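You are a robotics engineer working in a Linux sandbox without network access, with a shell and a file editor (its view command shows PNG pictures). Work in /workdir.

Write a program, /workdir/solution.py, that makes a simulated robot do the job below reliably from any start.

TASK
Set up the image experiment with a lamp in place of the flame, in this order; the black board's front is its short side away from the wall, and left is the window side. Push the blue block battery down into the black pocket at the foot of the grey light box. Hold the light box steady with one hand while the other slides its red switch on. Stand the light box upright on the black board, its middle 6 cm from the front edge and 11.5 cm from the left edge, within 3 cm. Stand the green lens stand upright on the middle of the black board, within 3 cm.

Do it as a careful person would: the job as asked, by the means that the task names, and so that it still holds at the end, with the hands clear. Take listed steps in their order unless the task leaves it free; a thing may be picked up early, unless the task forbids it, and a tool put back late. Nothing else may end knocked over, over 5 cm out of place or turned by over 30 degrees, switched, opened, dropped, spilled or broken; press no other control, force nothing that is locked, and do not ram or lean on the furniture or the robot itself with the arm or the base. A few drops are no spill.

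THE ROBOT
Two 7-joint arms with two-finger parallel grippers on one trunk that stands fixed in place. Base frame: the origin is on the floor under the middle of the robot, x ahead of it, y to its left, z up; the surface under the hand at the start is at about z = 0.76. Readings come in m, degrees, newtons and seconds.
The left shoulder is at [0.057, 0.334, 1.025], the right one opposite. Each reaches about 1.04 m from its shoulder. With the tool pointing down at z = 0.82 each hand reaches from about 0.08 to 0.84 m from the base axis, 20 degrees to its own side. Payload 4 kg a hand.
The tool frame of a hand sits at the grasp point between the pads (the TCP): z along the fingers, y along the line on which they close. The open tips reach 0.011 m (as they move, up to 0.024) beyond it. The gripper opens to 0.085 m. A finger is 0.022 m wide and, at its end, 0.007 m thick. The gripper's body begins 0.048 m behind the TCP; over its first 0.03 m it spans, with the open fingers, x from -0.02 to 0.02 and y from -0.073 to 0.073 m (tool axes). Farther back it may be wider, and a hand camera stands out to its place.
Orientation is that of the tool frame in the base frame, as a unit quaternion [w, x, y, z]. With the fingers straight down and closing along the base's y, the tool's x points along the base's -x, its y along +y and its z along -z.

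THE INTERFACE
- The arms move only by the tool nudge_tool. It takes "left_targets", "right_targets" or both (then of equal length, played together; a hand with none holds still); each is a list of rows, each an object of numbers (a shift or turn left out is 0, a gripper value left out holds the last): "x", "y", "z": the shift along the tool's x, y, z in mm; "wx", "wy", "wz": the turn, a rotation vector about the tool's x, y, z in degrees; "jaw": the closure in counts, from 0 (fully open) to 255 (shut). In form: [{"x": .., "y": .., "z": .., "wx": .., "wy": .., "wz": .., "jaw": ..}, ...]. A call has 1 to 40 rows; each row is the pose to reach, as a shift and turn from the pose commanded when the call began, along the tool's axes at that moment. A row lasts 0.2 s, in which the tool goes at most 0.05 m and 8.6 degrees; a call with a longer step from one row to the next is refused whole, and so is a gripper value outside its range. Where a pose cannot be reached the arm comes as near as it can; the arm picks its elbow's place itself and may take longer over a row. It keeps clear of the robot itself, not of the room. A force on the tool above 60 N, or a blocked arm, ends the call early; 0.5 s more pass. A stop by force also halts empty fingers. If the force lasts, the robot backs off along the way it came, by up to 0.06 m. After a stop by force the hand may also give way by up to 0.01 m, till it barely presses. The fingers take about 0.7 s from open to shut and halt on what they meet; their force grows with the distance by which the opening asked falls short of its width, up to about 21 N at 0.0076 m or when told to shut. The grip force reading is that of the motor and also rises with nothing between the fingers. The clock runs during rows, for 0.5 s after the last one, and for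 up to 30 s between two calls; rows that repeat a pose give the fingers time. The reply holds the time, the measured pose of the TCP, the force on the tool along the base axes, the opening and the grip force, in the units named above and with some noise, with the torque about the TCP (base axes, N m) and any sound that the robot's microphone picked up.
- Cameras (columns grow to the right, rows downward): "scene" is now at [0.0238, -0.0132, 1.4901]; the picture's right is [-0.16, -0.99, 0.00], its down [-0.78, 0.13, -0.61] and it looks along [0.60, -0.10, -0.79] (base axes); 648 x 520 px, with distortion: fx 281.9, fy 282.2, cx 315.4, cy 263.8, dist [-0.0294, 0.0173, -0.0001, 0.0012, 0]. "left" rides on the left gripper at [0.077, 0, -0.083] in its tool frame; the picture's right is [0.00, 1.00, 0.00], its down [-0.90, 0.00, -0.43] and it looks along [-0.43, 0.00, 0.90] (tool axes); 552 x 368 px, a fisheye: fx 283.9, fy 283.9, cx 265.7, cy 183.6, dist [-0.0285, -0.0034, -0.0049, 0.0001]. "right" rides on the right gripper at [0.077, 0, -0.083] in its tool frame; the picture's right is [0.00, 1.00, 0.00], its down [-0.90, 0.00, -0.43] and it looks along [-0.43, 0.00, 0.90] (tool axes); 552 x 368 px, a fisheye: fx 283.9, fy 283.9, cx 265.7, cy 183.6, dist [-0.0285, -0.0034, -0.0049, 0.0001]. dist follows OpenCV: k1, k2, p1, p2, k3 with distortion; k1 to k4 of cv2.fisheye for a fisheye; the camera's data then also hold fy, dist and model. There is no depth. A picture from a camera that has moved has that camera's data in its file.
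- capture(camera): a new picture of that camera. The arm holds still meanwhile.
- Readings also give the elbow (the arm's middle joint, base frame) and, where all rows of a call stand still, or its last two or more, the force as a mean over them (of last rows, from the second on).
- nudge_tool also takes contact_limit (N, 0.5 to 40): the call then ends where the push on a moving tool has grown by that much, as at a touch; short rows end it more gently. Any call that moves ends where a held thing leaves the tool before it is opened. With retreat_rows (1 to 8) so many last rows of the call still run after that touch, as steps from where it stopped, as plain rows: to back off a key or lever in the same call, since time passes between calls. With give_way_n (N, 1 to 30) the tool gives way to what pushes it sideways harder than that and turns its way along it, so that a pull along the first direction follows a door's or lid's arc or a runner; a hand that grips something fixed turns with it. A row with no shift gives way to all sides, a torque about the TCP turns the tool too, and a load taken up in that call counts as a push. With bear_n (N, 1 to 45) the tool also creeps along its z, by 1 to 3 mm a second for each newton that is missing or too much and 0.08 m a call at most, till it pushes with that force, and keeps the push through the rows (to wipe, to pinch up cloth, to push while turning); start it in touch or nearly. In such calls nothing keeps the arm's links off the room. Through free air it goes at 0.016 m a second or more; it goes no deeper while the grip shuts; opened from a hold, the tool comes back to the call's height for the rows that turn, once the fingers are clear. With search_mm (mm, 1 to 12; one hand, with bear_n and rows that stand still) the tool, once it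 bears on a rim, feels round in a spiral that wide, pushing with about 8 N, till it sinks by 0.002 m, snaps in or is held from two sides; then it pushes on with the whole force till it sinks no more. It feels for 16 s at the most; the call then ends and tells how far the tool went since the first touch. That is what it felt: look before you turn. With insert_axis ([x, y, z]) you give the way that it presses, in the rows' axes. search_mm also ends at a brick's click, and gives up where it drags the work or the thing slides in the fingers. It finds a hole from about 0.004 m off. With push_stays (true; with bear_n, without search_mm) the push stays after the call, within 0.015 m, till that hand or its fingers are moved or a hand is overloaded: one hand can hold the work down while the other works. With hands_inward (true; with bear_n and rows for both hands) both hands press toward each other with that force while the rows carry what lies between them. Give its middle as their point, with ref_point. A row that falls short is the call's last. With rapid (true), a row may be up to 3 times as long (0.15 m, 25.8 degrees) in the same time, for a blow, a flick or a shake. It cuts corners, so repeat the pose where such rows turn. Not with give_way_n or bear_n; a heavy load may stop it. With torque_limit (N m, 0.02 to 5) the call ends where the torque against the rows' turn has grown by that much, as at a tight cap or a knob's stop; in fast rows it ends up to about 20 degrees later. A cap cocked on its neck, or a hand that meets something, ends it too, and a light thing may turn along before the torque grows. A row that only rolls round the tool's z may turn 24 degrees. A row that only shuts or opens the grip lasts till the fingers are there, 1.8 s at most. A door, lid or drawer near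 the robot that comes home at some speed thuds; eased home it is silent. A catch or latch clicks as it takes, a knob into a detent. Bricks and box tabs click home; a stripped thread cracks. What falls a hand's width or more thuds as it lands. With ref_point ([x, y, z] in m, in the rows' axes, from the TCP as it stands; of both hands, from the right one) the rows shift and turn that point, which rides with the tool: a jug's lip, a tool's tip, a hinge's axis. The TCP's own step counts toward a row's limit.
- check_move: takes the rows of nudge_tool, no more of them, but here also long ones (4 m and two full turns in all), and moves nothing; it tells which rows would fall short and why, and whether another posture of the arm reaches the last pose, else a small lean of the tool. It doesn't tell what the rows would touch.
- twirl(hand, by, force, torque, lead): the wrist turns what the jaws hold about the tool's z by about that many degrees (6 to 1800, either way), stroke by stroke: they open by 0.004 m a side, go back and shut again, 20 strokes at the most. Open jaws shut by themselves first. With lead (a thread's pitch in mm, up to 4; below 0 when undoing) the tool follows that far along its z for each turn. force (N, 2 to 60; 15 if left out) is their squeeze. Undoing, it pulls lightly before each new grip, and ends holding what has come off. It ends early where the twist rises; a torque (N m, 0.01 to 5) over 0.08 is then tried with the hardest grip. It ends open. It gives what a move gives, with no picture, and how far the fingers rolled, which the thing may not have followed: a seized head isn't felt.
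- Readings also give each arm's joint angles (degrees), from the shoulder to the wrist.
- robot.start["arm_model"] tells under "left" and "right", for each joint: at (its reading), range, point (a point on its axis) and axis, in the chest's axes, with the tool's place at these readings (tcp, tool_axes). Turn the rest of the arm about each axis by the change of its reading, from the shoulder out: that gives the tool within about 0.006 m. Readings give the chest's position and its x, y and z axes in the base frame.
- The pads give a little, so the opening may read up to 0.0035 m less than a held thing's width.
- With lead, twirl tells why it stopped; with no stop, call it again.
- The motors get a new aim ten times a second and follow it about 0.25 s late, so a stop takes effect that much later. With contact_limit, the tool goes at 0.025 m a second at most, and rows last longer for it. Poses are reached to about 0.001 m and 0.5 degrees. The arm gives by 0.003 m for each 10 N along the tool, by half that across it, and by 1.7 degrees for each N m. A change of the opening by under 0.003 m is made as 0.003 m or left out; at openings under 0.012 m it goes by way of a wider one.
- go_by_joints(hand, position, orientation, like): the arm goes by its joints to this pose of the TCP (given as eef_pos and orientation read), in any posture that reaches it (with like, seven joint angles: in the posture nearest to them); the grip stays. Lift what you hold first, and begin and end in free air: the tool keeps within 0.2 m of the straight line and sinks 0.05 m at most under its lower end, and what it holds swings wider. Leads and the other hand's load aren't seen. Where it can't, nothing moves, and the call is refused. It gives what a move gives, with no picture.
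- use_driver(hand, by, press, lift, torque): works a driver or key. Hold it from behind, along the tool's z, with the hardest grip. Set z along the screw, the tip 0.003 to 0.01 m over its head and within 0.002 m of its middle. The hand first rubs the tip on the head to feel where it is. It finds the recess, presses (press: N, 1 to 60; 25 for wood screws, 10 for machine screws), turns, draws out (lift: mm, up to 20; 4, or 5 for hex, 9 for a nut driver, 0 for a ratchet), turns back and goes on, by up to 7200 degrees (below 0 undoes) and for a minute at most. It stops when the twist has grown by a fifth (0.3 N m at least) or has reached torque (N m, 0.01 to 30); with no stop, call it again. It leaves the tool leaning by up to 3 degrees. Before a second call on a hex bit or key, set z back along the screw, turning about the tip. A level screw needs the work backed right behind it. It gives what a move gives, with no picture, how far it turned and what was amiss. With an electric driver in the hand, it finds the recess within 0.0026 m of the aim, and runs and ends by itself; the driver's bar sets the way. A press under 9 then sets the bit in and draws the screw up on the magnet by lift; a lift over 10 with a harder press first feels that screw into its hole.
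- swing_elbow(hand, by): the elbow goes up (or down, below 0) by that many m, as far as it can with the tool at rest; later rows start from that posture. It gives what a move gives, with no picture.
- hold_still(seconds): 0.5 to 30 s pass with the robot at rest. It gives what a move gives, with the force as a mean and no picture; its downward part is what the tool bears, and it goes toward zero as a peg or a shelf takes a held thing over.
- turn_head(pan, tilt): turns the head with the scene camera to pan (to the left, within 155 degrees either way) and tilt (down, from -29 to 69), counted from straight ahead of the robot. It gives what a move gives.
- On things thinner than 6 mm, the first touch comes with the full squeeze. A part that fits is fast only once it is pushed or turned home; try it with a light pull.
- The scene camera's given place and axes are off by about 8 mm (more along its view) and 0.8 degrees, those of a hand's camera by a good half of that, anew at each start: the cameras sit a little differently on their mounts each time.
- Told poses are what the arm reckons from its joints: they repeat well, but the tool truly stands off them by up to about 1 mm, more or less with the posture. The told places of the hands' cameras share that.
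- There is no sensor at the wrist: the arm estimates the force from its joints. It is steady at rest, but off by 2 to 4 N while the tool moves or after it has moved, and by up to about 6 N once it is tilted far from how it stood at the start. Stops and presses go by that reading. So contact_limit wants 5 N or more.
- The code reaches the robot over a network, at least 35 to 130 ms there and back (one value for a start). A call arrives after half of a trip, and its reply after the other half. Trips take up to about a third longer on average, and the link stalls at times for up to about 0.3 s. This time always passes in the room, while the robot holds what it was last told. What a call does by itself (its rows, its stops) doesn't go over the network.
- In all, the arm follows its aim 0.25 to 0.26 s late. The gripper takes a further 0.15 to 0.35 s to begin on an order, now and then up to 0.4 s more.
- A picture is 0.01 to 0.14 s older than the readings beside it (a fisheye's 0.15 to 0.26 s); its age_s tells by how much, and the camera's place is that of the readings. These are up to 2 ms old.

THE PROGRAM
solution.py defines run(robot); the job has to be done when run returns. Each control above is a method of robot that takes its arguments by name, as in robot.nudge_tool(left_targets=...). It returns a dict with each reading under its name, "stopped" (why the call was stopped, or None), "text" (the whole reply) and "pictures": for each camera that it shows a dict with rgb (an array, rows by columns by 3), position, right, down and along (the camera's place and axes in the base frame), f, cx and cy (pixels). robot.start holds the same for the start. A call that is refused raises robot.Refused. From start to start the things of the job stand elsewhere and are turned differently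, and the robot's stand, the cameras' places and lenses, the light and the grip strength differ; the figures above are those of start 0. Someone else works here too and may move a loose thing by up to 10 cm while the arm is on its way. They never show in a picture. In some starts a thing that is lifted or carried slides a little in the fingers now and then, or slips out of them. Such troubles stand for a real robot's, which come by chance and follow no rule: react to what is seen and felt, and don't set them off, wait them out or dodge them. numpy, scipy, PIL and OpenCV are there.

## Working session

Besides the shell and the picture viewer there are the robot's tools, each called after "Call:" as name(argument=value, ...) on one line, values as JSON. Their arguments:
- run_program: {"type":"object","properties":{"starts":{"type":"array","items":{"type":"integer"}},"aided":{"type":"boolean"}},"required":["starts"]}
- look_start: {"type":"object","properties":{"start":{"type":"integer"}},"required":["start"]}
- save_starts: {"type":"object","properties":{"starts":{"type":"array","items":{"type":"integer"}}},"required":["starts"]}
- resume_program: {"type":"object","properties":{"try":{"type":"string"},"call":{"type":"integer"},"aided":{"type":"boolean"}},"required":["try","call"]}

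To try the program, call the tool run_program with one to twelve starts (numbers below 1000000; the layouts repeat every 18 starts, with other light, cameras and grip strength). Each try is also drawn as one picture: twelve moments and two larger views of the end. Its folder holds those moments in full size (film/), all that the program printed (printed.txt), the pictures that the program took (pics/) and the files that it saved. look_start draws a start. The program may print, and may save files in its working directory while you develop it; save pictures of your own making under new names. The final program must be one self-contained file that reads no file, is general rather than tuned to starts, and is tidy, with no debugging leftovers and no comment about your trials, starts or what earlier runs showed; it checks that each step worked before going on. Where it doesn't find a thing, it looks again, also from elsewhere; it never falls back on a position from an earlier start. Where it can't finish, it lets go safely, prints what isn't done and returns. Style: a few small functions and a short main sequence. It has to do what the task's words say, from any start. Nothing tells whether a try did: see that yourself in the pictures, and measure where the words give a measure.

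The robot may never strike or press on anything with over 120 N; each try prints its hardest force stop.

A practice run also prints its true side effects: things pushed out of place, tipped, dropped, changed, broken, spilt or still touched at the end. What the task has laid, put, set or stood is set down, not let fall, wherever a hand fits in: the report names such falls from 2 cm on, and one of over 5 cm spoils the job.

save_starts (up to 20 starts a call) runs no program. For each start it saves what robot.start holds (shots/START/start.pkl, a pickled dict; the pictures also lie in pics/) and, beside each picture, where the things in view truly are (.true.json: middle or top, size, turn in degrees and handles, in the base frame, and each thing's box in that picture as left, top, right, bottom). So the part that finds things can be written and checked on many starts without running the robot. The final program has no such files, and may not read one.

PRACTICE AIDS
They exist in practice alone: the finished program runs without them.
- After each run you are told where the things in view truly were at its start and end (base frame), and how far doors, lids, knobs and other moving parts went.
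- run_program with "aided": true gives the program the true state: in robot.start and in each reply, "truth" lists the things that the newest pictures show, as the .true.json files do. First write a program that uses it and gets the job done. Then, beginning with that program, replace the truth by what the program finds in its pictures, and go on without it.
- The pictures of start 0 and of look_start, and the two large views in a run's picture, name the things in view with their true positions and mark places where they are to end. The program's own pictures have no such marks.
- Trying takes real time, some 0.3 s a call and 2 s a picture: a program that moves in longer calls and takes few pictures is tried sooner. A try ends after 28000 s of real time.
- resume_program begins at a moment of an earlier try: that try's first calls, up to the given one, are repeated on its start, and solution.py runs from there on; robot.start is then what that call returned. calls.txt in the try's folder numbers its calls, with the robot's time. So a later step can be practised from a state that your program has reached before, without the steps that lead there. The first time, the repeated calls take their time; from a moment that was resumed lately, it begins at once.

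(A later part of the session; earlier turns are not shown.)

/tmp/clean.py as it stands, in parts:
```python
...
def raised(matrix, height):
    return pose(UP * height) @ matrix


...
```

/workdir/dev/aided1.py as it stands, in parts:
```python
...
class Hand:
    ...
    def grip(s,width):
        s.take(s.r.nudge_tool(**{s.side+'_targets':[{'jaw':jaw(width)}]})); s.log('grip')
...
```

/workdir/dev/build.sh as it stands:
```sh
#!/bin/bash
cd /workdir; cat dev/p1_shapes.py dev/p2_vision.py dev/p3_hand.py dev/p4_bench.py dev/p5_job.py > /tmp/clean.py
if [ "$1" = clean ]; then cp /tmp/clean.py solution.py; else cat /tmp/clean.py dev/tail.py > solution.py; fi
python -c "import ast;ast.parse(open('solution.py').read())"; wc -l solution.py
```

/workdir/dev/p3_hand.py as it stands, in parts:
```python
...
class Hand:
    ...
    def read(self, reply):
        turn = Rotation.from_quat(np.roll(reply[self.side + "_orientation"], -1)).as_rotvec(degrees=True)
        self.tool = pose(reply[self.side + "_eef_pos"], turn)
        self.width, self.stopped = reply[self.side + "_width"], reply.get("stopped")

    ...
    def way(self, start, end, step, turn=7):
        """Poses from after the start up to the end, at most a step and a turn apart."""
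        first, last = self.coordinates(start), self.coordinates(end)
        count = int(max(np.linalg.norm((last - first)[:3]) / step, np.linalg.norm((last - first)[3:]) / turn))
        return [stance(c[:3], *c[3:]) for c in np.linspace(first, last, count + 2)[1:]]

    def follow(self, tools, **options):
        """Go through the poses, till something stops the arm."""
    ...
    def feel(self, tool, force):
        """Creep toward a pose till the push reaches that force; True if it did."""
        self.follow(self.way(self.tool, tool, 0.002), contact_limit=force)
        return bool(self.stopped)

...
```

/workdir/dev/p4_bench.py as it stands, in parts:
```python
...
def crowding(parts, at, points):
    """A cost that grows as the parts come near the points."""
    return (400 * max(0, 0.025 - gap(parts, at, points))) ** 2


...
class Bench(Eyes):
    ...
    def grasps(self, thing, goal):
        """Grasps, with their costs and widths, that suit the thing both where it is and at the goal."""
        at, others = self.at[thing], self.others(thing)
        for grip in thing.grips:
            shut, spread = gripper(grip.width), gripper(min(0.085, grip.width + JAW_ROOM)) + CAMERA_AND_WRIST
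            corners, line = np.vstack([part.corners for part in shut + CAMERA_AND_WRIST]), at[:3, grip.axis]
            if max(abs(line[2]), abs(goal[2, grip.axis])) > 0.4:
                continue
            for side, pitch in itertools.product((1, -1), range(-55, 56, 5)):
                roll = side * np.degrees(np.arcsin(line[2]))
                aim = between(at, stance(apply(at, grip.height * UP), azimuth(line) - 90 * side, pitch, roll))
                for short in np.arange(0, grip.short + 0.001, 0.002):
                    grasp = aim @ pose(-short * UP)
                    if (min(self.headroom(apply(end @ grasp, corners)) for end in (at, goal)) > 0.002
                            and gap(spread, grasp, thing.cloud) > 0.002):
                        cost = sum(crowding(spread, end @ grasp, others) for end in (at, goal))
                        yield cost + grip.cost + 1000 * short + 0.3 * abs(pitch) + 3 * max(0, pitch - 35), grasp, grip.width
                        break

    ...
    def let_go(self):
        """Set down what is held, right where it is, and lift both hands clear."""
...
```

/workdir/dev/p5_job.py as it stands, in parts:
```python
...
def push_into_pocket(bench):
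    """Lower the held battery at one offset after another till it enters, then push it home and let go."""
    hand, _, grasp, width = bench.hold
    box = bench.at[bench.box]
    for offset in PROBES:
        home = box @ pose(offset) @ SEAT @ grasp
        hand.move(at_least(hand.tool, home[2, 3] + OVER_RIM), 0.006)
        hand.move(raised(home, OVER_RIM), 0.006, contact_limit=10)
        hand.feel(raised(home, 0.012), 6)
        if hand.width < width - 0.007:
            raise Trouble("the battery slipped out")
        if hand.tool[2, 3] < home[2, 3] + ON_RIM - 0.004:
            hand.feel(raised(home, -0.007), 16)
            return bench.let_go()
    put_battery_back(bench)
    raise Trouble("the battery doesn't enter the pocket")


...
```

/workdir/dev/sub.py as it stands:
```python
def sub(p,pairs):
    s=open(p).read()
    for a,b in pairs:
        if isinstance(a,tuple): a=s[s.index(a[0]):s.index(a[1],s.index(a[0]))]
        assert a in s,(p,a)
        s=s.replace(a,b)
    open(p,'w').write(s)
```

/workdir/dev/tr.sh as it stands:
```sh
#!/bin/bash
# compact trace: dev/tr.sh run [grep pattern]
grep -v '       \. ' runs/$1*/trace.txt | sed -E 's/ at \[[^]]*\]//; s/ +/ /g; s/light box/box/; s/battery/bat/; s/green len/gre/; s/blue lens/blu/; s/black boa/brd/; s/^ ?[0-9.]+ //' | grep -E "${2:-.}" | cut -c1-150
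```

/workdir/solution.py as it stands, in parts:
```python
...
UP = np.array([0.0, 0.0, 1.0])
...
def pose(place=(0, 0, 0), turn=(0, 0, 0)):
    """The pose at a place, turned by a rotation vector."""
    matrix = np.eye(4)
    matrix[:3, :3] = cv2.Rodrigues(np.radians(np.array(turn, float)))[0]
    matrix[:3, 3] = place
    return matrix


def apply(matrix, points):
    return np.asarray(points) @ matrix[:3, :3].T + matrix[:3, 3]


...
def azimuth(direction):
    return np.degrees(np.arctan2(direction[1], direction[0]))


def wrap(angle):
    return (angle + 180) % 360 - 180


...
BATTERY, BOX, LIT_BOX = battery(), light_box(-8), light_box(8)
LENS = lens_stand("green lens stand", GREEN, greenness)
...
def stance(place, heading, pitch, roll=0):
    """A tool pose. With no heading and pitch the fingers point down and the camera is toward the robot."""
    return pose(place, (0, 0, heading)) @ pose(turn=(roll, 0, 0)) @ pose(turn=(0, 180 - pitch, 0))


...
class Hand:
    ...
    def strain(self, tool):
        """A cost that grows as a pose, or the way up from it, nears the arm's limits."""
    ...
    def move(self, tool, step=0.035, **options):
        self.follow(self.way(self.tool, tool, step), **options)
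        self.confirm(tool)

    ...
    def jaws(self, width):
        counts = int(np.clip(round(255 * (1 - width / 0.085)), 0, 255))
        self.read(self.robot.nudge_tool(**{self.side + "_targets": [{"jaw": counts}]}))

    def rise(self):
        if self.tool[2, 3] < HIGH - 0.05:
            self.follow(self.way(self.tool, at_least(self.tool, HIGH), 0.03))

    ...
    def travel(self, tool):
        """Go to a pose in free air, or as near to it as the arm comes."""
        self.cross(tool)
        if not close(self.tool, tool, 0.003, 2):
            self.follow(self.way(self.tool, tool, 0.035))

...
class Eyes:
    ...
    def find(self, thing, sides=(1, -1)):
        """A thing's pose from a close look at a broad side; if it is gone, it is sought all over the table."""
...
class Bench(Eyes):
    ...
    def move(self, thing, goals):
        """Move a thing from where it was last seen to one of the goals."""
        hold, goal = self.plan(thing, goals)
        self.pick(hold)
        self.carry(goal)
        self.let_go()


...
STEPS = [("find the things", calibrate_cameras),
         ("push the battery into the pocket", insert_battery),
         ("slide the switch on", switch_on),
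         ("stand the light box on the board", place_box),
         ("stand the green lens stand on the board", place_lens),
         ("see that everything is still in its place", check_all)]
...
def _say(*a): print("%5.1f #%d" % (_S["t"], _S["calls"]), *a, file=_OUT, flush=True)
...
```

```bash
cd /workdir; cat > /tmp/e.py <<'EOF'
exec(open('dev/sub.py').read())
sub('dev/p5_job.py',[
('''            hand.feel(raised(home, -0.007), 16)
            return bench.let_go()
''','''            hand.feel(raised(home, -0.007), 16)
            if hand.tool[2, 3] > home[2, 3] + 0.014:
                break
            return bench.let_go()
'''),
])
sub('dev/p3_hand.py',[("self.follow(self.way(self.tool, tool, 0.002), contact_limit=force)\n        return bool(self.stopped)","self.follow(self.way(self.tool, tool, 0.001), contact_limit=force)"),
('"""Creep toward a pose till the push reaches that force; True if it did."""','"""Creep toward a pose till the push has grown by that force."""')])
sub('dev/p4_bench.py',[('''                        cost = sum(crowding(spread, end @ grasp, others) for end in (at, goal))
                        yield cost + grip.cost + 1000 * short + 0.3 * abs(pitch) + 3 * max(0, pitch - 35), grasp, grip.width
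''','''                        cost = grip.cost + 1000 * short + 0.3 * abs(pitch) + 3 * max(0, pitch - 35)
                        yield cost + sum(crowding(spread, end @ grasp, others) for end in (at, goal)), grasp, grip.width
''')])
EOF
python /tmp/e.py && dev/build.sh; grep -n "\.feel(" dev/p*.py; awk 'length>120{print FILENAME": "FNR": "length}' dev/p[1-5]_*.py
grep -n "STEP" runs/018_start22/trace.txt runs/018_start18/trace.txt | cut -c1-120
```

```text
1231 solution.py
dev/p4_bench.py:309:                hand.feel(raised(hand.tool, -drop - 0.004), 6)
dev/p5_job.py:129:        hand.feel(raised(home, 0.012), 6)
dev/p5_job.py:133:            hand.feel(raised(home, -0.007), 16)
dev/p5_job.py:190:    right.feel(box @ pose((0.03, 0, 0)) @ SLIDING, 12)
runs/018_start22/trace.txt:40:155.7 #61 ==== STEP calibrate_cameras True failures 0 real 161 s cpu 17
runs/018_start22/trace.txt:163:389.7 #198 ==== STEP insert_battery True failures 0 real 413 s cpu 29
runs/018_start22/trace.txt:201:473.8 #237 ==== STEP switch_on True failures 0 real 506 s cpu 36
runs/018_start22/trace.txt:242:557.6 #285 ==== STEP place_box True failures 0 real 598 s cpu 45
runs/018_start22/trace.txt:284:654.6 #335 ==== STEP place_lens True failures 0 real 704 s cpu 54
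runs/018_start22/trace.txt:305:719.2 #359 ==== STEP check_all True failures 0 real 768 s cpu 72
runs/018_start18/trace.txt:33:118.8 #50 ==== STEP calibrate_cameras True failures 0 real 120 s cpu 14
runs/018_start18/trace.txt:174:362.2 #201 ==== STEP insert_battery True failures 1 real 397 s cpu 35
runs/018_start18/trace.txt:212:446.8 #240 ==== STEP switch_on True failures 0 real 485 s cpu 45
runs/018_start18/trace.txt:249:517.4 #282 ==== STEP place_box True failures 0 real 563 s cpu 53
runs/018_start18/trace.txt:289:612.5 #329 ==== STEP place_lens True failures 0 real 667 s cpu 65
runs/018_start18/trace.txt:310:673.0 #351 ==== STEP check_all True failures 0 real 744 s cpu 94
```

```bash
cd /workdir; cat > dev/topple.py <<'EOF'

def _topple(thing, local_dir, height):
    done = []
    def step(bench):
        if done: return
        done.append(1)
        at = bench.find(thing); hand = bench.right
        d = at[:3, :3] @ np.array(local_dir, float); top = apply(at, (0, 0, height))
        heading = min((azimuth(d) + k for k in (0, 180)), key=lambda h: hand.strain(stance(top + 0.02 * UP, h, -20)))
        start = stance(top + 0.02 * UP - 0.06 * d, heading, -20 if abs(wrap(heading - 180)) < 60 else 0)
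        hand.travel(raised(start, 0.05)); hand.jaws(0); hand.move(start)
        hand.follow(hand.way(start, pose(0.13 * d) @ start, 0.01)); hand.rise(); hand.jaws(0.05)
        hand.read(hand.robot.hold_still(seconds=2)); _say("TOPPLED", thing.name)
    return ("topple", step)
EOF
dev/build.sh; cat dev/topple.py >> solution.py; cat >> solution.py <<'EOF'
STEPS.insert(4, _topple(LENS, (0, 1, 0), 0.105))
STEPS.insert(3, _topple(LIT_BOX, (0, 1, 0), 0.10))
EOF
```

```text
1231 solution.py
```

Call:
resume_program(try="018_start22", call=237, aided=true)

```text
start 22: the program ran to its end; ended at 2209 s after 789 calls; force stops 0; side effects: lens stand tipped; lens stand on the floor; picture: runs/019_start22/film.png
truly, at the start (base frame, m): block battery middle [0.285, -0.01, 0.784], turned 37.0 degrees; light box battery well top [0.522, 0.097, 0.764], turned -115.0 degrees; light box middle [0.535, 0.091, 0.818], turned -115.0 degrees; light box switch middle [0.553, 0.091, 0.882], slid to 0.0 (shut 0.0, open 0.016); base board middle [0.813, -0.044, 0.768], turned -92.0 degrees; medium-focus convex lens stand middle [0.541, -0.27, 0.82], turned -25.0 degrees
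truly, at the end (base frame, m): block battery middle [0.301, 0.015, 0.773], turned 77.0 degrees; light box battery well top [0.635, -0.043, 0.78], turned -91.0 degrees; light box middle [0.65, -0.043, 0.833], turned -91.0 degrees; light box switch middle [0.666, -0.051, 0.897], slid to 0.016 (shut 0.0, open 0.016); base board middle [0.813, -0.044, 0.768], turned -92.0 degrees; gas lighter middle [0.543, 0.551, 0.77], turned -90.0 degrees; candle middle [0.68, 0.39, 0.804], turned -70.0 degrees
truly, parts that move: light box switch slides from 0 (shut) to 16 (open) mm: 0 at the start, 0 to 16 on the way, 16 at the end; lighter trigger slides from 0 (shut) to 8 (open) mm: -0 at the start, -0 to -0 on the way, -0 at the end; lens slit turns from 55 (shut) to 0 (open) degrees: 55 at the start, 55 to 55 on the way, 55 at the end
Taking it up again: the green lens stand can't be found.
Taking it up again: the green lens stand can't be found.
Taking it up again: the green lens stand can't be found.
Taking it up again: the green lens stand can't be found.
Taking it up again: the green lens stand can't be found.
Taking it up again: the green lens stand can't be found.
Taking it up again: the green lens stand can't be found.
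Taking it up again: the green lens stand can't be found.
Taking it up again: the green lens stand can't be found.
Taking it up again: the green lens stand can't be found.
Taking it up again: the green lens stand can't be found.
Taking it up again: the green lens stand can't be found.
Not done: stand the green lens stand on the board; see that everything is still in its place
```

```bash
cd /workdir; dev/tr.sh 019_start22 | grep -vE "brd|blu " | sed -n '/STEP switch_on/,$p' | head -70; grep -A8 "STEP place_box" runs/019_start22/trace.txt | head -3; grep -B7 TOPPLED runs/019_start22/trace.txt | cut -c1-150
```

```text
#84 ==== STEP switch_on True failures 0 real 417 s cpu 45
#88 spot pic 24 q0.84 box yaw -91 tilt 0 ERR [-2 2 0] y-1 t0
#88 spot pic 24 q0.82 gre yaw 154 tilt 0 ERR [-4 0 0] y-1 t0
#91 spot pic 25 q0.83 box yaw -91 tilt 0 ERR [-3 0 0] y-1 t0
#99 TOPPLED box
#99 ==== STEP step True failures 0 real 438 s cpu 46
#102 spot pic 26 q0.50 box NONE
#102 spot pic 26 q0.82 gre yaw 154 tilt 0 ERR [-4 0 0] y-1 t0
#105 spot pic 27 q0.61 box NONE
#108 spot pic 28 q0.27 box NONE
#111 spot pic 29 q0.79 box yaw -90 tilt 90 ERR [-2 -1 1] y-0 t0
#115 spot pic 30 q0.72 box yaw -90 tilt 90 ERR [-2 1 1] y-0 t0
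#122 spot pic 32 q0.74 box yaw -91 tilt 90 ERR [-2 1 1] y-1 t0
#122 PLAN box left w60 [530 131 782 179 0] [396 -30 782 180 0]
#128 track pic 33 q0.72 box yaw -90 tilt 90 ERR [-1 1 1] y0 t0
#132 track pic 34 q0.70 box yaw -90 tilt 90 ERR [-1 2 1] y-0 t0
#136 hold [-94 0 6] pic 35 q0.69 box yaw -90 tilt 90 ERR [-1 0 0] y0 t-0
#136 route 12
#139 hold [-94 0 6] pic 36 q0.73 box yaw -90 tilt 90 ERR [-2 1 1] y0 t-0
#142 hold [-94 0 6] pic 37 q0.71 box yaw -90 tilt 90 ERR [-1 0 1] y0 t-0
#145 hold [-94 0 6] pic 38 q0.66 box yaw -90 tilt 90 ERR [-1 0 0] y0 t-0
#157 spot pic 40 q0.76 box yaw -90 tilt 90 ERR [-1 -1 1] y-0 t0
#157 PLAN box right w60 [405 -32 783 0 -50] [352 -30 863 0 40]
#162 track pic 41 q0.78 box yaw -90 tilt 90 ERR [ 0 -1 1] y-0 t0
#166 track pic 42 q0.78 box yaw -90 tilt 90 ERR [0 0 1] y-0 t0
#170 hold [61 0 85] pic 43 q0.81 box yaw -90 tilt 90 ERR [0 0 1] y-0 t0
#170 route 5
#173 hold [61 0 85] pic 44 q0.80 box yaw -90 tilt 18 ERR [-2 0 1] y-0 t0
#176 hold [61 0 85] pic 45 q0.78 box yaw -90 tilt 0 ERR [-1 0 0] y0 t0
#186 spot pic 47 q0.87 box yaw -90 tilt 0 ERR [-3 0 0] y-0 t0
#186 PLAN box right w60 [ 360 -30 854 -180 -10] [ 661 -43 869 -182 -10]
#191 track pic 48 q0.84 box yaw -90 tilt 0 ERR [-2 0 0] y0 t0
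#195 track pic 49 q0.87 box yaw -90 tilt 0 ERR [-2 0 0] y-0 t0
#199 hold [-16 0 93] pic 50 q0.88 box yaw -90 tilt 0 ERR [-2 1 0] y-0 t0
#199 route 22
#202 hold [-16 0 93] pic 51 q0.84 box yaw -90 tilt 0 ERR [-3 0 0] y-0 t0
#205 hold [-16 0 93] pic 52 q0.80 box yaw -90 tilt 0 ERR [-2 1 -1] y-0 t0
#208 hold [-16 0 93] pic 53 q0.72 box yaw -90 tilt 1 ERR [-2 0 0] y-0 t1
#211 hold [-16 0 93] pic 54 q0.74 box yaw -90 tilt 0 ERR [-2 0 0] y-0 t0
#214 hold [-16 0 93] pic 55 q0.69 box yaw -90 tilt 0 ERR [-2 -1 0] y-0 t0
#217 hold [-16 0 93] pic 56 q0.79 box yaw -91 tilt 0 ERR [-2 0 -1] y-0 t0
#227 spot pic 58 q0.76 box yaw -92 tilt 0 ERR [-3 1 0] y-1 t0
#227 ==== STEP place_box True failures 0 real 650 s cpu 91
#230 spot pic 59 q0.70 box yaw -91 tilt 0 ERR [-2 0 0] y0 t0
#230 spot pic 59 q0.85 gre yaw 154 tilt 0 ERR [-3 0 0] y-1 t0
#236 spot pic 61 q0.71 gre yaw 154 tilt 0 ERR [-2 0 0] y-1 t0
#244 TOPPLED gres stand
#244 ==== STEP step True failures 0 real 685 s cpu 99
#247 spot pic 62 q0.72 box yaw -92 tilt 0 ERR [-3 0 0] y-1 t0
#247 spot pic 62 q0.13 gres stand NONE
#250 spot pic 63 q0.04 gres stand NONE
#253 spot pic 64 q0.00 gres stand NONE
#256 spot pic 65 q0.00 gres stand NONE
#259 spot pic 66 q0.00 gres stand NONE
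#262 spot pic 67 q0.00 gres stand NONE
#265 spot pic 68 q0.00 gres stand NONE
#268 spot pic 69 q0.00 gres stand NONE
#271 spot pic 70 q0.00 gres stand NONE
#274 spot pic 71 q0.00 gres stand NONE
#277 spot pic 72 q0.00 gres stand NONE
#280 spot pic 73 q0.00 gres stand NONE
#283 spot pic 74 q0.00 gres stand NONE
#286 spot pic 75 q0.00 gres stand NONE
#289 spot pic 76 q0.00 gres stand NONE
#289 TROUBLE in find the gres stand can't be found q0.00
#292 spot pic 77 q0.73 box yaw -92 tilt 0 ERR [-2 0 0] y-1 t0
#292 spot pic 77 q0.00 gres stand NONE
#295 spot pic 78 q0.00 gres stand NONE
#298 spot pic 79 q0.00 gres stand NONE
#301 spot pic 80 q0.00 gres stand NONE
977.9 #227 ==== STEP place_box True failures 0 real 650 s cpu 91
985.7 #228       . go r [ 361.4  -39.8 1053.4] h-0 p20 w85.1 [-3.5, 1.1, 0.0] [ 60   7   5 102  18  61 117] 
986.7 #230 spot pic 59 q0.78 black boa at [813 -45 768] yaw -2 tilt 0 ERR [ 0 -1 -1] y0 t0
714.2 #92       . go r [360.1 132.8 990.3] h179 p-20 w30.4 [-3.4, 1.4, 1.4] [ 71  30   6  81  17  63 -74] 
715.2 #93       . nu r [359.6 132.7 929.6] h179 p-20 w30.4 [-2.4, 0.3, 0.6] [ 71  33   6  87  18  53 -77] 
716.5 #94       . nu r [359.3 132.6 929.3] h179 p-20 w0.0 [-2.1, 0.2, -0.4] [ 71  33   6  87  18  53 -77] 
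717.5 #95       . nu r [360.2 133.  881. ] h179 p-20 w0.0 [-3.3, 0.5, 0.2] [ 72  37   7  90  19  47 -79] 
720.7 #96       . nu r [489.2 129.9 879.5] h179 p-20 w0.0 [-2.8, 0.6, -0.5] [ 58  44   5  76  17  50 -65] 
722.0 #97       . nu r [488.9 129.3 989.9] h179 p-20 w0.0 [-2.2, -1.0, -0.7] [ 57  38   4  66  15  65 -60] 
723.6 #98       . nu r [489.1 129.5 990.1] h179 p-20 w50.9 [-2.2, -0.1, 0.0] [ 57  38   4  66  15  65 -60] 
726.2 #99 TOPPLED light box
--
1018.2 #237       . go r [ 564.5 -215.9  989.9] h-116 p0 w85.1 [-2.6, 1.0, -1.6] [21 31 14 76 -7 74 58] 
1019.2 #238       . nu r [ 564.9 -215.2  935.3] h-116 p-0 w85.1 [-2.2, 1.4, 0.5] [20 33 13 82 -8 66 58] 
1020.7 #239       . nu r [ 564.8 -214.9  935.3] h-116 p-0 w0.0 [-1.3, 1.5, -0.6] [20 33 13 82 -8 65 58] 
1021.8 #240       . nu r [ 564.2 -216.3  884.8] h-116 p-0 w0.0 [-2.2, 0.2, -0.1] [20 37 12 86 -8 58 59] 
1025.2 #241       . nu r [ 509.2 -332.6  885.5] h-116 p-0 w0.0 [-3.1, 0.3, 1.4] [  8  29  13 100  -8  52  73] 
1026.5 #242       . nu r [ 509.2 -332.7  990.4] h-116 p-0 w0.0 [-2.0, -0.4, 2.0] [ 9 22 14 90 -6 69 70] heard: thud, thud
1027.9 #243       . nu r [ 509.5 -332.6  990.1] h-116 p-0 w49.9 [-2.9, 0.9, -0.2] [ 9 22 14 90 -6 69 70] 
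1030.5 #244 TOPPLED green lens stand
```

View /workdir/runs/019_start22/film.png

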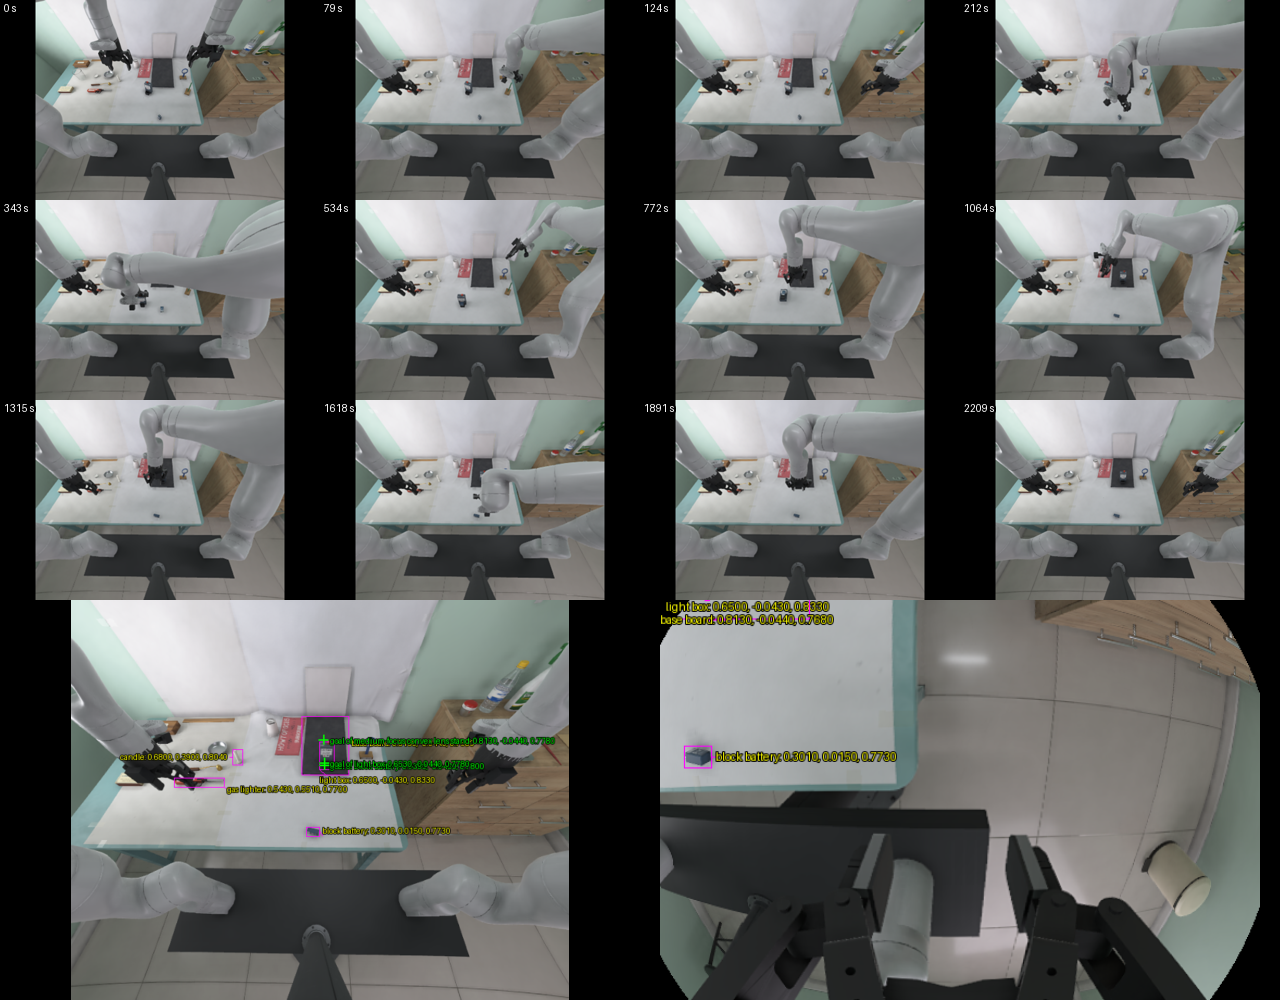

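```bash
cd /workdir; sed -i 's/top = apply(at, (0, 0, height))/top = apply(at, (0, 0, height)); d = d * np.sign(d[1] + 0.01 * d[0])/' dev/topple.py; dev/build.sh; cat dev/topple.py >> solution.py; cat >> solution.py <<'EOF'
STEPS.insert(5, _topple(LENS, (1, 0, 0), 0.10))
STEPS.insert(4, _topple(LENS, (0, 1, 0), 0.105))
STEPS.append(_topple(LIT_BOX, (1, 0, 0), 0.10))
STEPS.append(("again", check_all))
EOF
```

```text
1231 solution.py
```

Call:
resume_program(try="018_start22", call=237, aided=true)

```text
start 22: the program ran to its end; ended at 1412 s after 393 calls; force stops 0; side effects: none; picture: runs/020_start22/film.png
truly, at the start (base frame, m): block battery middle [0.285, -0.01, 0.784], turned 37.0 degrees; light box battery well top [0.522, 0.097, 0.764], turned -115.0 degrees; light box middle [0.535, 0.091, 0.818], turned -115.0 degrees; light box switch middle [0.553, 0.091, 0.882], slid to 0.0 (shut 0.0, open 0.016); base board middle [0.813, -0.044, 0.768], turned -92.0 degrees; medium-focus convex lens stand middle [0.541, -0.27, 0.82], turned -25.0 degrees
truly, at the end (base frame, m): block battery middle [0.636, -0.042, 0.804], turned -92.0 degrees; light box battery well top [0.635, -0.043, 0.78], turned -92.0 degrees; light box middle [0.65, -0.043, 0.833], turned -92.0 degrees; light box switch middle [0.666, -0.052, 0.897], slid to 0.016 (shut 0.0, open 0.016); base board middle [0.813, -0.044, 0.768], turned -92.0 degrees; medium-focus convex lens stand middle [0.815, -0.042, 0.835], turned -91.0 degrees; lighter trigger middle [0.538, 0.566, 0.77], slid to -0.0 (shut 0.0, open 0.008); gas lighter middle [0.543, 0.551, 0.77], turned -90.0 degrees; candle middle [0.68, 0.39, 0.804], turned -70.0 degrees
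truly, parts that move: light box switch slides from 0 (shut) to 16 (open) mm: 0 at the start, 0 to 16 on the way, 16 at the end; lighter trigger slides from 0 (shut) to 8 (open) mm: -0 at the start, -0 to -0 on the way, -0 at the end; lens slit turns from 55 (shut) to 0 (open) degrees: 55 at the start, 55 to 55 on the way, 55 at the end
Taking it up again: the right hand didn't arrive (out of reach).
```

```bash
cd /workdir; dev/tr.sh 020_start22 | grep -vE "brd|blu |hold|route" | sed -n '/STEP place_box/,$p' | cut -c1-100 | head -70; grep -B5 "TROUBLE" runs/020_start22/trace.txt | cut -c1-200
```

```text
#134 ==== STEP place_box True failures 0 real 265 s cpu 64
#137 spot pic 38 q0.67 box yaw -91 tilt 0 ERR [-2 1 0] y0 t0
#137 spot pic 38 q0.80 gre yaw 154 tilt 0 ERR [-2 0 0] y-1 t0
#143 spot pic 40 q0.70 gre yaw 155 tilt 0 ERR [-2 0 0] y-0 t0
#151 TOPPLED gres stand
#151 ==== STEP step True failures 0 real 298 s cpu 74
#154 spot pic 41 q0.64 box yaw -91 tilt 0 ERR [-2 1 0] y-0 t0
#154 spot pic 41 q0.63 gre yaw 144 tilt 101 ERR [ 4 0 -6] y-11 t9
#161 spot pic 43 q0.81 gre yaw 155 tilt 91 ERR [-1 0 -1] y0 t-1
#161 PLAN gres stand right w66 [ 554 -242 782 -115 0] [ 276 -30 784 -180 -1]
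#166 track pic 44 q0.67 gre yaw 155 tilt 91 ERR [-2 0 -1] y-0 t-1
#170 track pic 45 q0.50 gre yaw 155 tilt 91 ERR [-2 0 -1] y-0 t-1
#200 spot pic 53 q0.65 gre yaw 91 tilt 101 ERR [ 0 -2 1] y1 t1
#200 PLAN gres stand right w66 [302 -31 800 1 -55] [341 -30 785 0 46]
#205 track pic 54 q0.73 gre yaw 90 tilt 101 ERR [ 0 -1 1] y-0 t1
#209 track pic 55 q0.64 gre yaw 90 tilt 101 ERR [ 3 -1 1] y-0 t1
#230 spot pic 60 q0.76 gre yaw 90 tilt 0 ERR [-1 0 0] y0 t0
#230 PLAN gres stand right w58 [ 362 -30 845 -180 -35] [ 811 -42 860 -181 -35]
#235 track pic 61 q0.84 gre yaw 90 tilt 0 ERR [-2 1 0] y-0 t0
#239 track pic 62 q0.83 gre yaw 90 tilt 0 ERR [-2 0 0] y0 t0
#277 spot pic 73 q0.79 gre yaw 89 tilt 0 ERR [-2 1 0] y-0 t0
#277 ==== STEP place_lens True failures 0 real 481 s cpu 106
#280 spot pic 74 q0.68 box yaw -92 tilt 0 ERR [-3 1 0] y-1 t0
#280 spot pic 74 q0.70 gre yaw 110 tilt 0 ERR [-4 2 0] y21 t0
#286 spot pic 76 q0.85 gre yaw 89 tilt 0 ERR [-2 1 0] y0 t0
#286 REFUSED go_by_joints it found no way there; nothing moved
#293 spot pic 77 q0.39 box NONE
#293 spot pic 77 q0.00 gres stand NONE
#296 spot pic 78 q0.67 box yaw -91 tilt 0 ERR [-2 1 0] y-0 t0
#299 spot pic 79 q0.75 gre yaw 89 tilt 0 ERR [-2 0 0] y-0 t0
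#299 ==== STEP step True failures 1 real 544 s cpu 129
#302 spot pic 80 q0.45 box NONE
#302 spot pic 80 q0.00 gres stand NONE
#305 spot pic 81 q0.67 box yaw -91 tilt 0 ERR [-2 1 0] y-0 t0
#308 spot pic 82 q0.80 gre yaw 89 tilt 0 ERR [-2 0 0] y-0 t0
#311 spot pic 83 q0.67 box yaw -91 tilt 0 ERR [-2 1 0] y-0 t0
#311 CHECK bat_place in
#317 spot pic 85 q0.65 box yaw -91 tilt 0 ERR [-2 1 0] y-0 t0
#323 spot pic 87 q0.75 gre yaw 89 tilt 0 ERR [-2 1 0] y-0 t0
#323 ==== STEP check_all True failures 0 real 627 s cpu 160
#326 spot pic 88 q0.44 box NONE
#326 spot pic 88 q0.00 gres stand NONE
#329 spot pic 89 q0.66 box yaw -91 tilt 0 ERR [-2 1 0] y-0 t0
#332 spot pic 90 q0.75 gre yaw 89 tilt 0 ERR [-2 0 0] y0 t0
#335 spot pic 91 q0.67 box yaw -91 tilt 0 ERR [-2 1 0] y-0 t0
#343 TOPPLED box
#343 ==== STEP step True failures 0 real 687 s cpu 181
#346 spot pic 92 q0.71 box yaw -85 tilt 0 ERR [-2 0 0] y-1 t0
#346 spot pic 92 q0.70 gre yaw 88 tilt 0 ERR [-2 1 0] y-1 t0
#349 spot pic 93 q0.62 box yaw -84 tilt 0 ERR [-2 -1 0] y0 t0
#349 CHECK bat_place in
#355 spot pic 95 q0.64 box yaw -84 tilt 0 ERR [-2 -1 0] y0 t0
#355 PLAN box right w60 [ 661 44 869 -174 -20] [ 661 -44 869 -181 -20]
#360 track pic 96 q0.84 box yaw -84 tilt 0 ERR [-2 0 0] y0 t0
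#364 track pic 97 q0.79 box yaw -84 tilt 0 ERR [-2 0 0] y0 t0
#385 spot pic 102 q0.68 box yaw -92 tilt 0 ERR [-2 0 0] y0 t0
#391 spot pic 104 q0.76 gre yaw 89 tilt 0 ERR [-2 0 0] y-0 t0
#391 ==== STEP check_all True failures 0 real 782 s cpu 212
```

```bash
cd /workdir; ls; cat dev/build.sh; wc -l dev/p*.py; cat dev/p1_shapes.py
```

```text
__pycache__
dev
pics
runs
shots
solution.py
start0
tab.py
#!/bin/bash
cd /workdir; cat dev/p1_shapes.py dev/p2_vision.py dev/p3_hand.py dev/p4_bench.py dev/p5_job.py > /tmp/clean.py
if [ "$1" = clean ]; then cp /tmp/clean.py solution.py; else cat /tmp/clean.py dev/tail.py > solution.py; fi
python -c "import ast;ast.parse(open('solution.py').read())"; wc -l solution.py
  251 dev/p1_shapes.py
  223 dev/p2_vision.py
  115 dev/p3_hand.py
  320 dev/p4_bench.py
  261 dev/p5_job.py
   13 dev/probe.py
 1183 total
"""Set up the image experiment: battery in, lamp on, light box and lens stand on the board.

Things are found by fitting their outlines to the hand cameras' pictures. Every step is a
loop of looking and acting, so a thing that was moved or has slipped is simply found again.
The light box's label asks for the battery studs down, so the battery is turned over first.

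Poses are 4x4 matrices in the base frame, in m; angles are in degrees; shapes are given in mm.
"""
import heapq
import itertools
import math
from collections import namedtuple

import cv2
import numpy as np
from scipy.spatial import ConvexHull
from scipy.spatial.transform import Rotation

TABLE = 0.76
UP = np.array([0.0, 0.0, 1.0])


class Trouble(Exception):
    """Something didn't go as planned, so the step has to be taken up afresh."""


# ---------------------------------------------------------------- geometry

def pose(place=(0, 0, 0), turn=(0, 0, 0)):
    """The pose at a place, turned by a rotation vector."""
    matrix = np.eye(4)
    matrix[:3, :3] = cv2.Rodrigues(np.radians(np.array(turn, float)))[0]
    matrix[:3, 3] = place
    return matrix


def apply(matrix, points):
    return np.asarray(points) @ matrix[:3, :3].T + matrix[:3, 3]


def between(first, second):
    """The second pose as seen from the first."""
    return np.linalg.inv(first) @ second


def raised(matrix, height):
    return pose(UP * height) @ matrix


def altered(matrix, change):
    """A pose shifted by change[:3] and turned about its origin by change[3:], in base axes."""
    result = pose(turn=change[3:]) @ matrix
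    result[:3, 3] = matrix[:3, 3] + change[:3]
    return result


def rotation_vector(matrix):
    return Rotation.from_matrix(matrix[:3, :3]).as_rotvec(degrees=True)


def close(first, second, distance, angle):
    step = between(first, second)
    return np.linalg.norm(step[:3, 3]) < distance and np.linalg.norm(rotation_vector(step)) < angle


def azimuth(direction):
    return np.degrees(np.arctan2(direction[1], direction[0]))


def wrap(angle):
    return (angle + 180) % 360 - 180


def unit(vectors):
    return vectors / np.linalg.norm(vectors, axis=-1, keepdims=True)


# ---------------------------------------------------------------- shapes

# A tone is the mix of red, green and blue that drops across an outline, from inside to outside.
DARK, LIGHT, UNSEEN = np.full(3, -1 / 3), np.full(3, 1 / 3), np.zeros(3)
RED, GREEN, BLUE = np.array([[1, -0.5, -0.5], [-1, 0.7, -0.4], [-1, -0.3, 0.7]])
WOOD, NAVY = np.array([[0.8, -0.2, -1], [-0.9, -0.2, 0.3]])


class Part:
    """A convex piece of a thing or of the hand."""

    def __init__(self, corners, tone=DARK):
        self.corners, self.tone = np.array(corners) / 1000, tone
        self.planes = np.unique(ConvexHull(self.corners).equations.round(7), axis=0)
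        mixes = np.random.default_rng(0).dirichlet(np.full(len(corners), 1 / len(corners)), 60)
        self.cloud = np.vstack([self.corners, mixes @ self.corners])

    def distance(self, points):
        """How far at least each point is from this part; negative inside."""
        return (points @ self.planes[:, :3].T + self.planes[:, 3]).max(-1)

    def faces(self, eye, points):
        """Which points lie on a face that the eye sees well, not at a grazing angle."""
        on_face = points @ self.planes[:, :3].T + self.planes[:, 3] > -0.0012
        return (on_face & (unit(eye - points) @ self.planes[:, :3].T > 0.25)).any(1)

    def hides(self, eye, points):
        """Which points lie in or behind this part, seen from the eye."""
        rate = (points - eye) @ self.planes[:, :3].T + 1e-12
        crossing = -(self.planes @ np.r_[eye, 1]) / rate
        enter = np.where(rate < 0, crossing, -np.inf).max(1)
        leave = np.where(rate > 0, crossing, np.inf).min(1)
        return (enter < leave) & (enter < 0.997) & (leave > 0)

    def rim(self, eye, spacing):
        """Evenly spaced points on the part's outline and its direction at each; none if it is seen edge-on."""
        rays = self.corners - eye
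        along = unit(rays.mean(0))
        across = unit(np.cross(along, (0.3, 0.5, 0.81)))
        flat = np.float32(1000 * rays @ np.c_[across, np.cross(along, across)] / np.abs(rays @ along)[:, None])
        hull = cv2.convexHull(flat, returnPoints=False)[:, 0]
        edge_on = cv2.contourArea(flat[hull]) < 3.5 * cv2.arcLength(flat[hull], True)
        loop = self.corners[hull]
        sides = np.roll(loop, -1, 0) - loop
        marks = np.r_[0, np.cumsum(np.linalg.norm(np.cross(sides, along), axis=1))]
        at = np.arange(spacing / 2, 0 if edge_on else marks[-1], spacing)
        k = np.searchsorted(marks, at) - 1
        return loop[k] + sides[k] * ((at - marks[k]) / np.diff(marks)[k])[:, None], unit(sides[k])


def block(xs, ys, zs, tone=DARK, bevel=0.0):
    corners = np.array(list(itertools.product(xs, ys, zs)), float)
    inward = bevel * np.sign(corners.mean(0) - corners)
    return Part(np.unique(np.vstack([corners + inward * (1 - e) for e in np.eye(3)]), axis=0), tone)


def disc(radius, ys, height, tone):
    angles = np.linspace(0, 2 * np.pi, 24, endpoint=False)
    return Part([(radius * np.cos(a), y, height + radius * np.sin(a)) for a in angles for y in ys], tone)


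# The coloured patch that a thing is spotted by: its colour's measure, its place and its area.
Mark = namedtuple("Mark", "tint place area")
# A way to hold a thing: the axis that the jaws close along, the height on its z axis, the width
# there, how far the TCP may stay short of that point, and a cost.
Grip = namedtuple("Grip", "axis height width short cost")


class Thing:
    """A thing's parts in its own frame, the main one first.

    `falls` are the turns that lay it down; `on_black` lets it be lighter than its background;
    a `glossy` thing mirrors its background at grazing angles.
    """

    def __init__(self, name, parts, mark=None, grips=(), falls=(), on_black=False, glossy=False):
        self.name, self.parts, self.mark, self.grips = name, parts, mark, grips
        self.on_black, self.glossy = on_black, glossy
        self.cloud = np.vstack([part.cloud for part in parts])
        self.size = np.linalg.norm(np.ptp(self.cloud, axis=0))
        self.middle = parts[0].corners.mean(0)
        self.rests = [self.grounded(pose(turn=turn), 0) for turn in [(0, 0, 0), *falls]]

    def grounded(self, at, floor):
        """The pose raised or lowered so that the thing touches a level floor."""
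        return raised(at, floor - apply(at, self.cloud)[:, 2].min())

    def outline(self, eye):
        """Points, directions and tones of the parts' outlines, as far as the eye sees them and tells them apart."""
        rims = [part.rim(eye, self.size / 45) for part in self.parts]
        points, directions = (np.vstack(column) for column in zip(*rims))
        owner = np.repeat(np.arange(len(rims)), [len(rim[0]) for rim in rims])
        tones = np.array([part.tone for part in self.parts])[owner]
        hidden = np.any([part.hides(eye, points) & (owner != k) for k, part in enumerate(self.parts)], 0)
        seen, rays = tones.any(1) & ~hidden, unit(points - eye)
        merged = (rays @ rays.T > np.cos(0.01)) & (np.abs(directions @ directions.T) > 0.7) & (owner[:, None] != owner)
        seen &= ~merged[:, seen].any(1)
        if self.glossy:
            seen &= self.parts[0].faces(eye, points)
        return points[seen], directions[seen], tones[seen]

    def contrast(self, drops, tones):
        """How well drops of colour across the outline match its tones."""
        return (drops * tones).sum(-1) + 2 * self.on_black * np.maximum(drops.mean(-1), 0)


def redness(r, g, b):
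    return (r - np.maximum(g, b)) / (r + g + 0.1)


def greenness(r, g, b):
    return 2 * (g - np.maximum(r, b)) / (r + g + 0.1)


def blueness(r, g, b):
    return np.minimum(1.3 * (b - r), 4 * (b - g)) / (r + b + 0.1)


def light_box(switch_x):
    """x runs from OFF to ON, y from the pocket to the arrow; the origin is under the body."""
    parts = [block((-30, 30), (-15, 15), (0, 116), bevel=1.9),
             block((-17.6, 17.6), (-41.6, -15), (0, 28.5), bevel=0.6),
             block((switch_x - 7, switch_x + 7), (-2.8, 9), (116, 128), RED, bevel=1.2),
             block((-25.3, 25.3), (-15.2, -15.1), (66.7, 103.4), LIGHT),
             block((-22.3, 22.3), (15.1, 15.6), (68.2, 112.7))]
    return Thing("light box", parts, Mark(redness, np.array([switch_x, 3, 123]) / 1000, 220e-6),
                 grips=[Grip(0, 0.094, 0.06, 0.024, 0), Grip(1, 0.094, 0.03, 0.024, 4)],
                 falls=[(-90, 0, 0), (107, 0, 0), (0, 90, 0), (0, -90, 0)], on_black=switch_x > 0)


def lens_stand(name, tone, tint):
    """The ring stands in the x-z plane; the origin is under the foot."""
    parts = [disc(29, (-4, 4), 91, tone),
             block((-5, 5), (-4, 4), (14, 62), tone),
             block((-33, 33), (-22, 22), (0, 14), WOOD, bevel=0.6)]
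    return Thing(name, parts, Mark(tint, 0.084 * UP, 900e-6),
                 grips=[Grip(0, 0.085, 0.058, 0, 0), Grip(0, 0.007, 0.066, 0.03, 300),
                        Grip(1, 0.007, 0.044, 0.03, 300)],
                 falls=[(101, 0, 0), (0, 92.5, 0)], on_black=True)


def battery():
    """x runs from the + stud to the - stud and z toward the studs; the origin is in the middle."""
    parts = [block((-13.2, 13.2), (-8.7, 8.7), (-24.2, 21.2), NAVY, bevel=0.8),
             block((-12, 12), (8.75, 8.8), (9.6, 20), LIGHT),
             block((-12, 12), (-8.8, -8.75), (9.6, 20), LIGHT),
             block((-9.2, 10.5), (-3.5, 3.5), (21.2, 24.4), UNSEEN)]
    return Thing("battery", parts, Mark(blueness, -0.002 * UP, 800e-6),
                 grips=[Grip(0, 0.006, 0.0264, 0.03, 0), Grip(1, 0.006, 0.0174, 0.03, 15),
                        Grip(2, 0, 0.0486, 0.03, 15)],
                 falls=[(180, 0, 0), (90, 0, 0), (-90, 0, 0), (0, 90, 0), (0, -90, 0)], glossy=True)


BATTERY, BOX, LIT_BOX = battery(), light_box(-8), light_box(8)
LENS = lens_stand("green lens stand", GREEN, greenness)
OTHER_LENS = lens_stand("blue lens stand", BLUE, blueness)
# The board's x runs from its front toward the wall; the origin is under its middle.
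BOARD = Thing("black board", [block((-216, 216), (-110, 110), (0, 15))])
BOARD_CORNER = BOARD.cloud.max(0)
# The battery in the light box's frame: studs down on the pocket's floor, + under the + sign.
SEAT = pose((0, -0.0288, 0.0285), (180, 0, 0))


def gripper(width):
    """The fingers, their links and the palm in the tool frame, at that opening."""
    inner = 500 * width - 1
    fingers = [block((-11.5, 11.5), (s * inner, s * (inner + 11)), (-25, 24 - 0.006 * inner ** 2))
               for s in (-1, 1)]
    links = [Part([(x, s * y, z) for x in (-20, 20)
                   for y, z in ((inner + 3, -22), (inner + 25, -15), (10, -55), (66, -55))]) for s in (-1, 1)]
    return fingers + links + [block((-22, 22), (-45, 45), (-80, -46))]


CAMERA_AND_WRIST = [block((30, 100), (-50, 50), (-125, -72)), block((-44, 44), (-44, 44), (-350, -58), bevel=22)]
```

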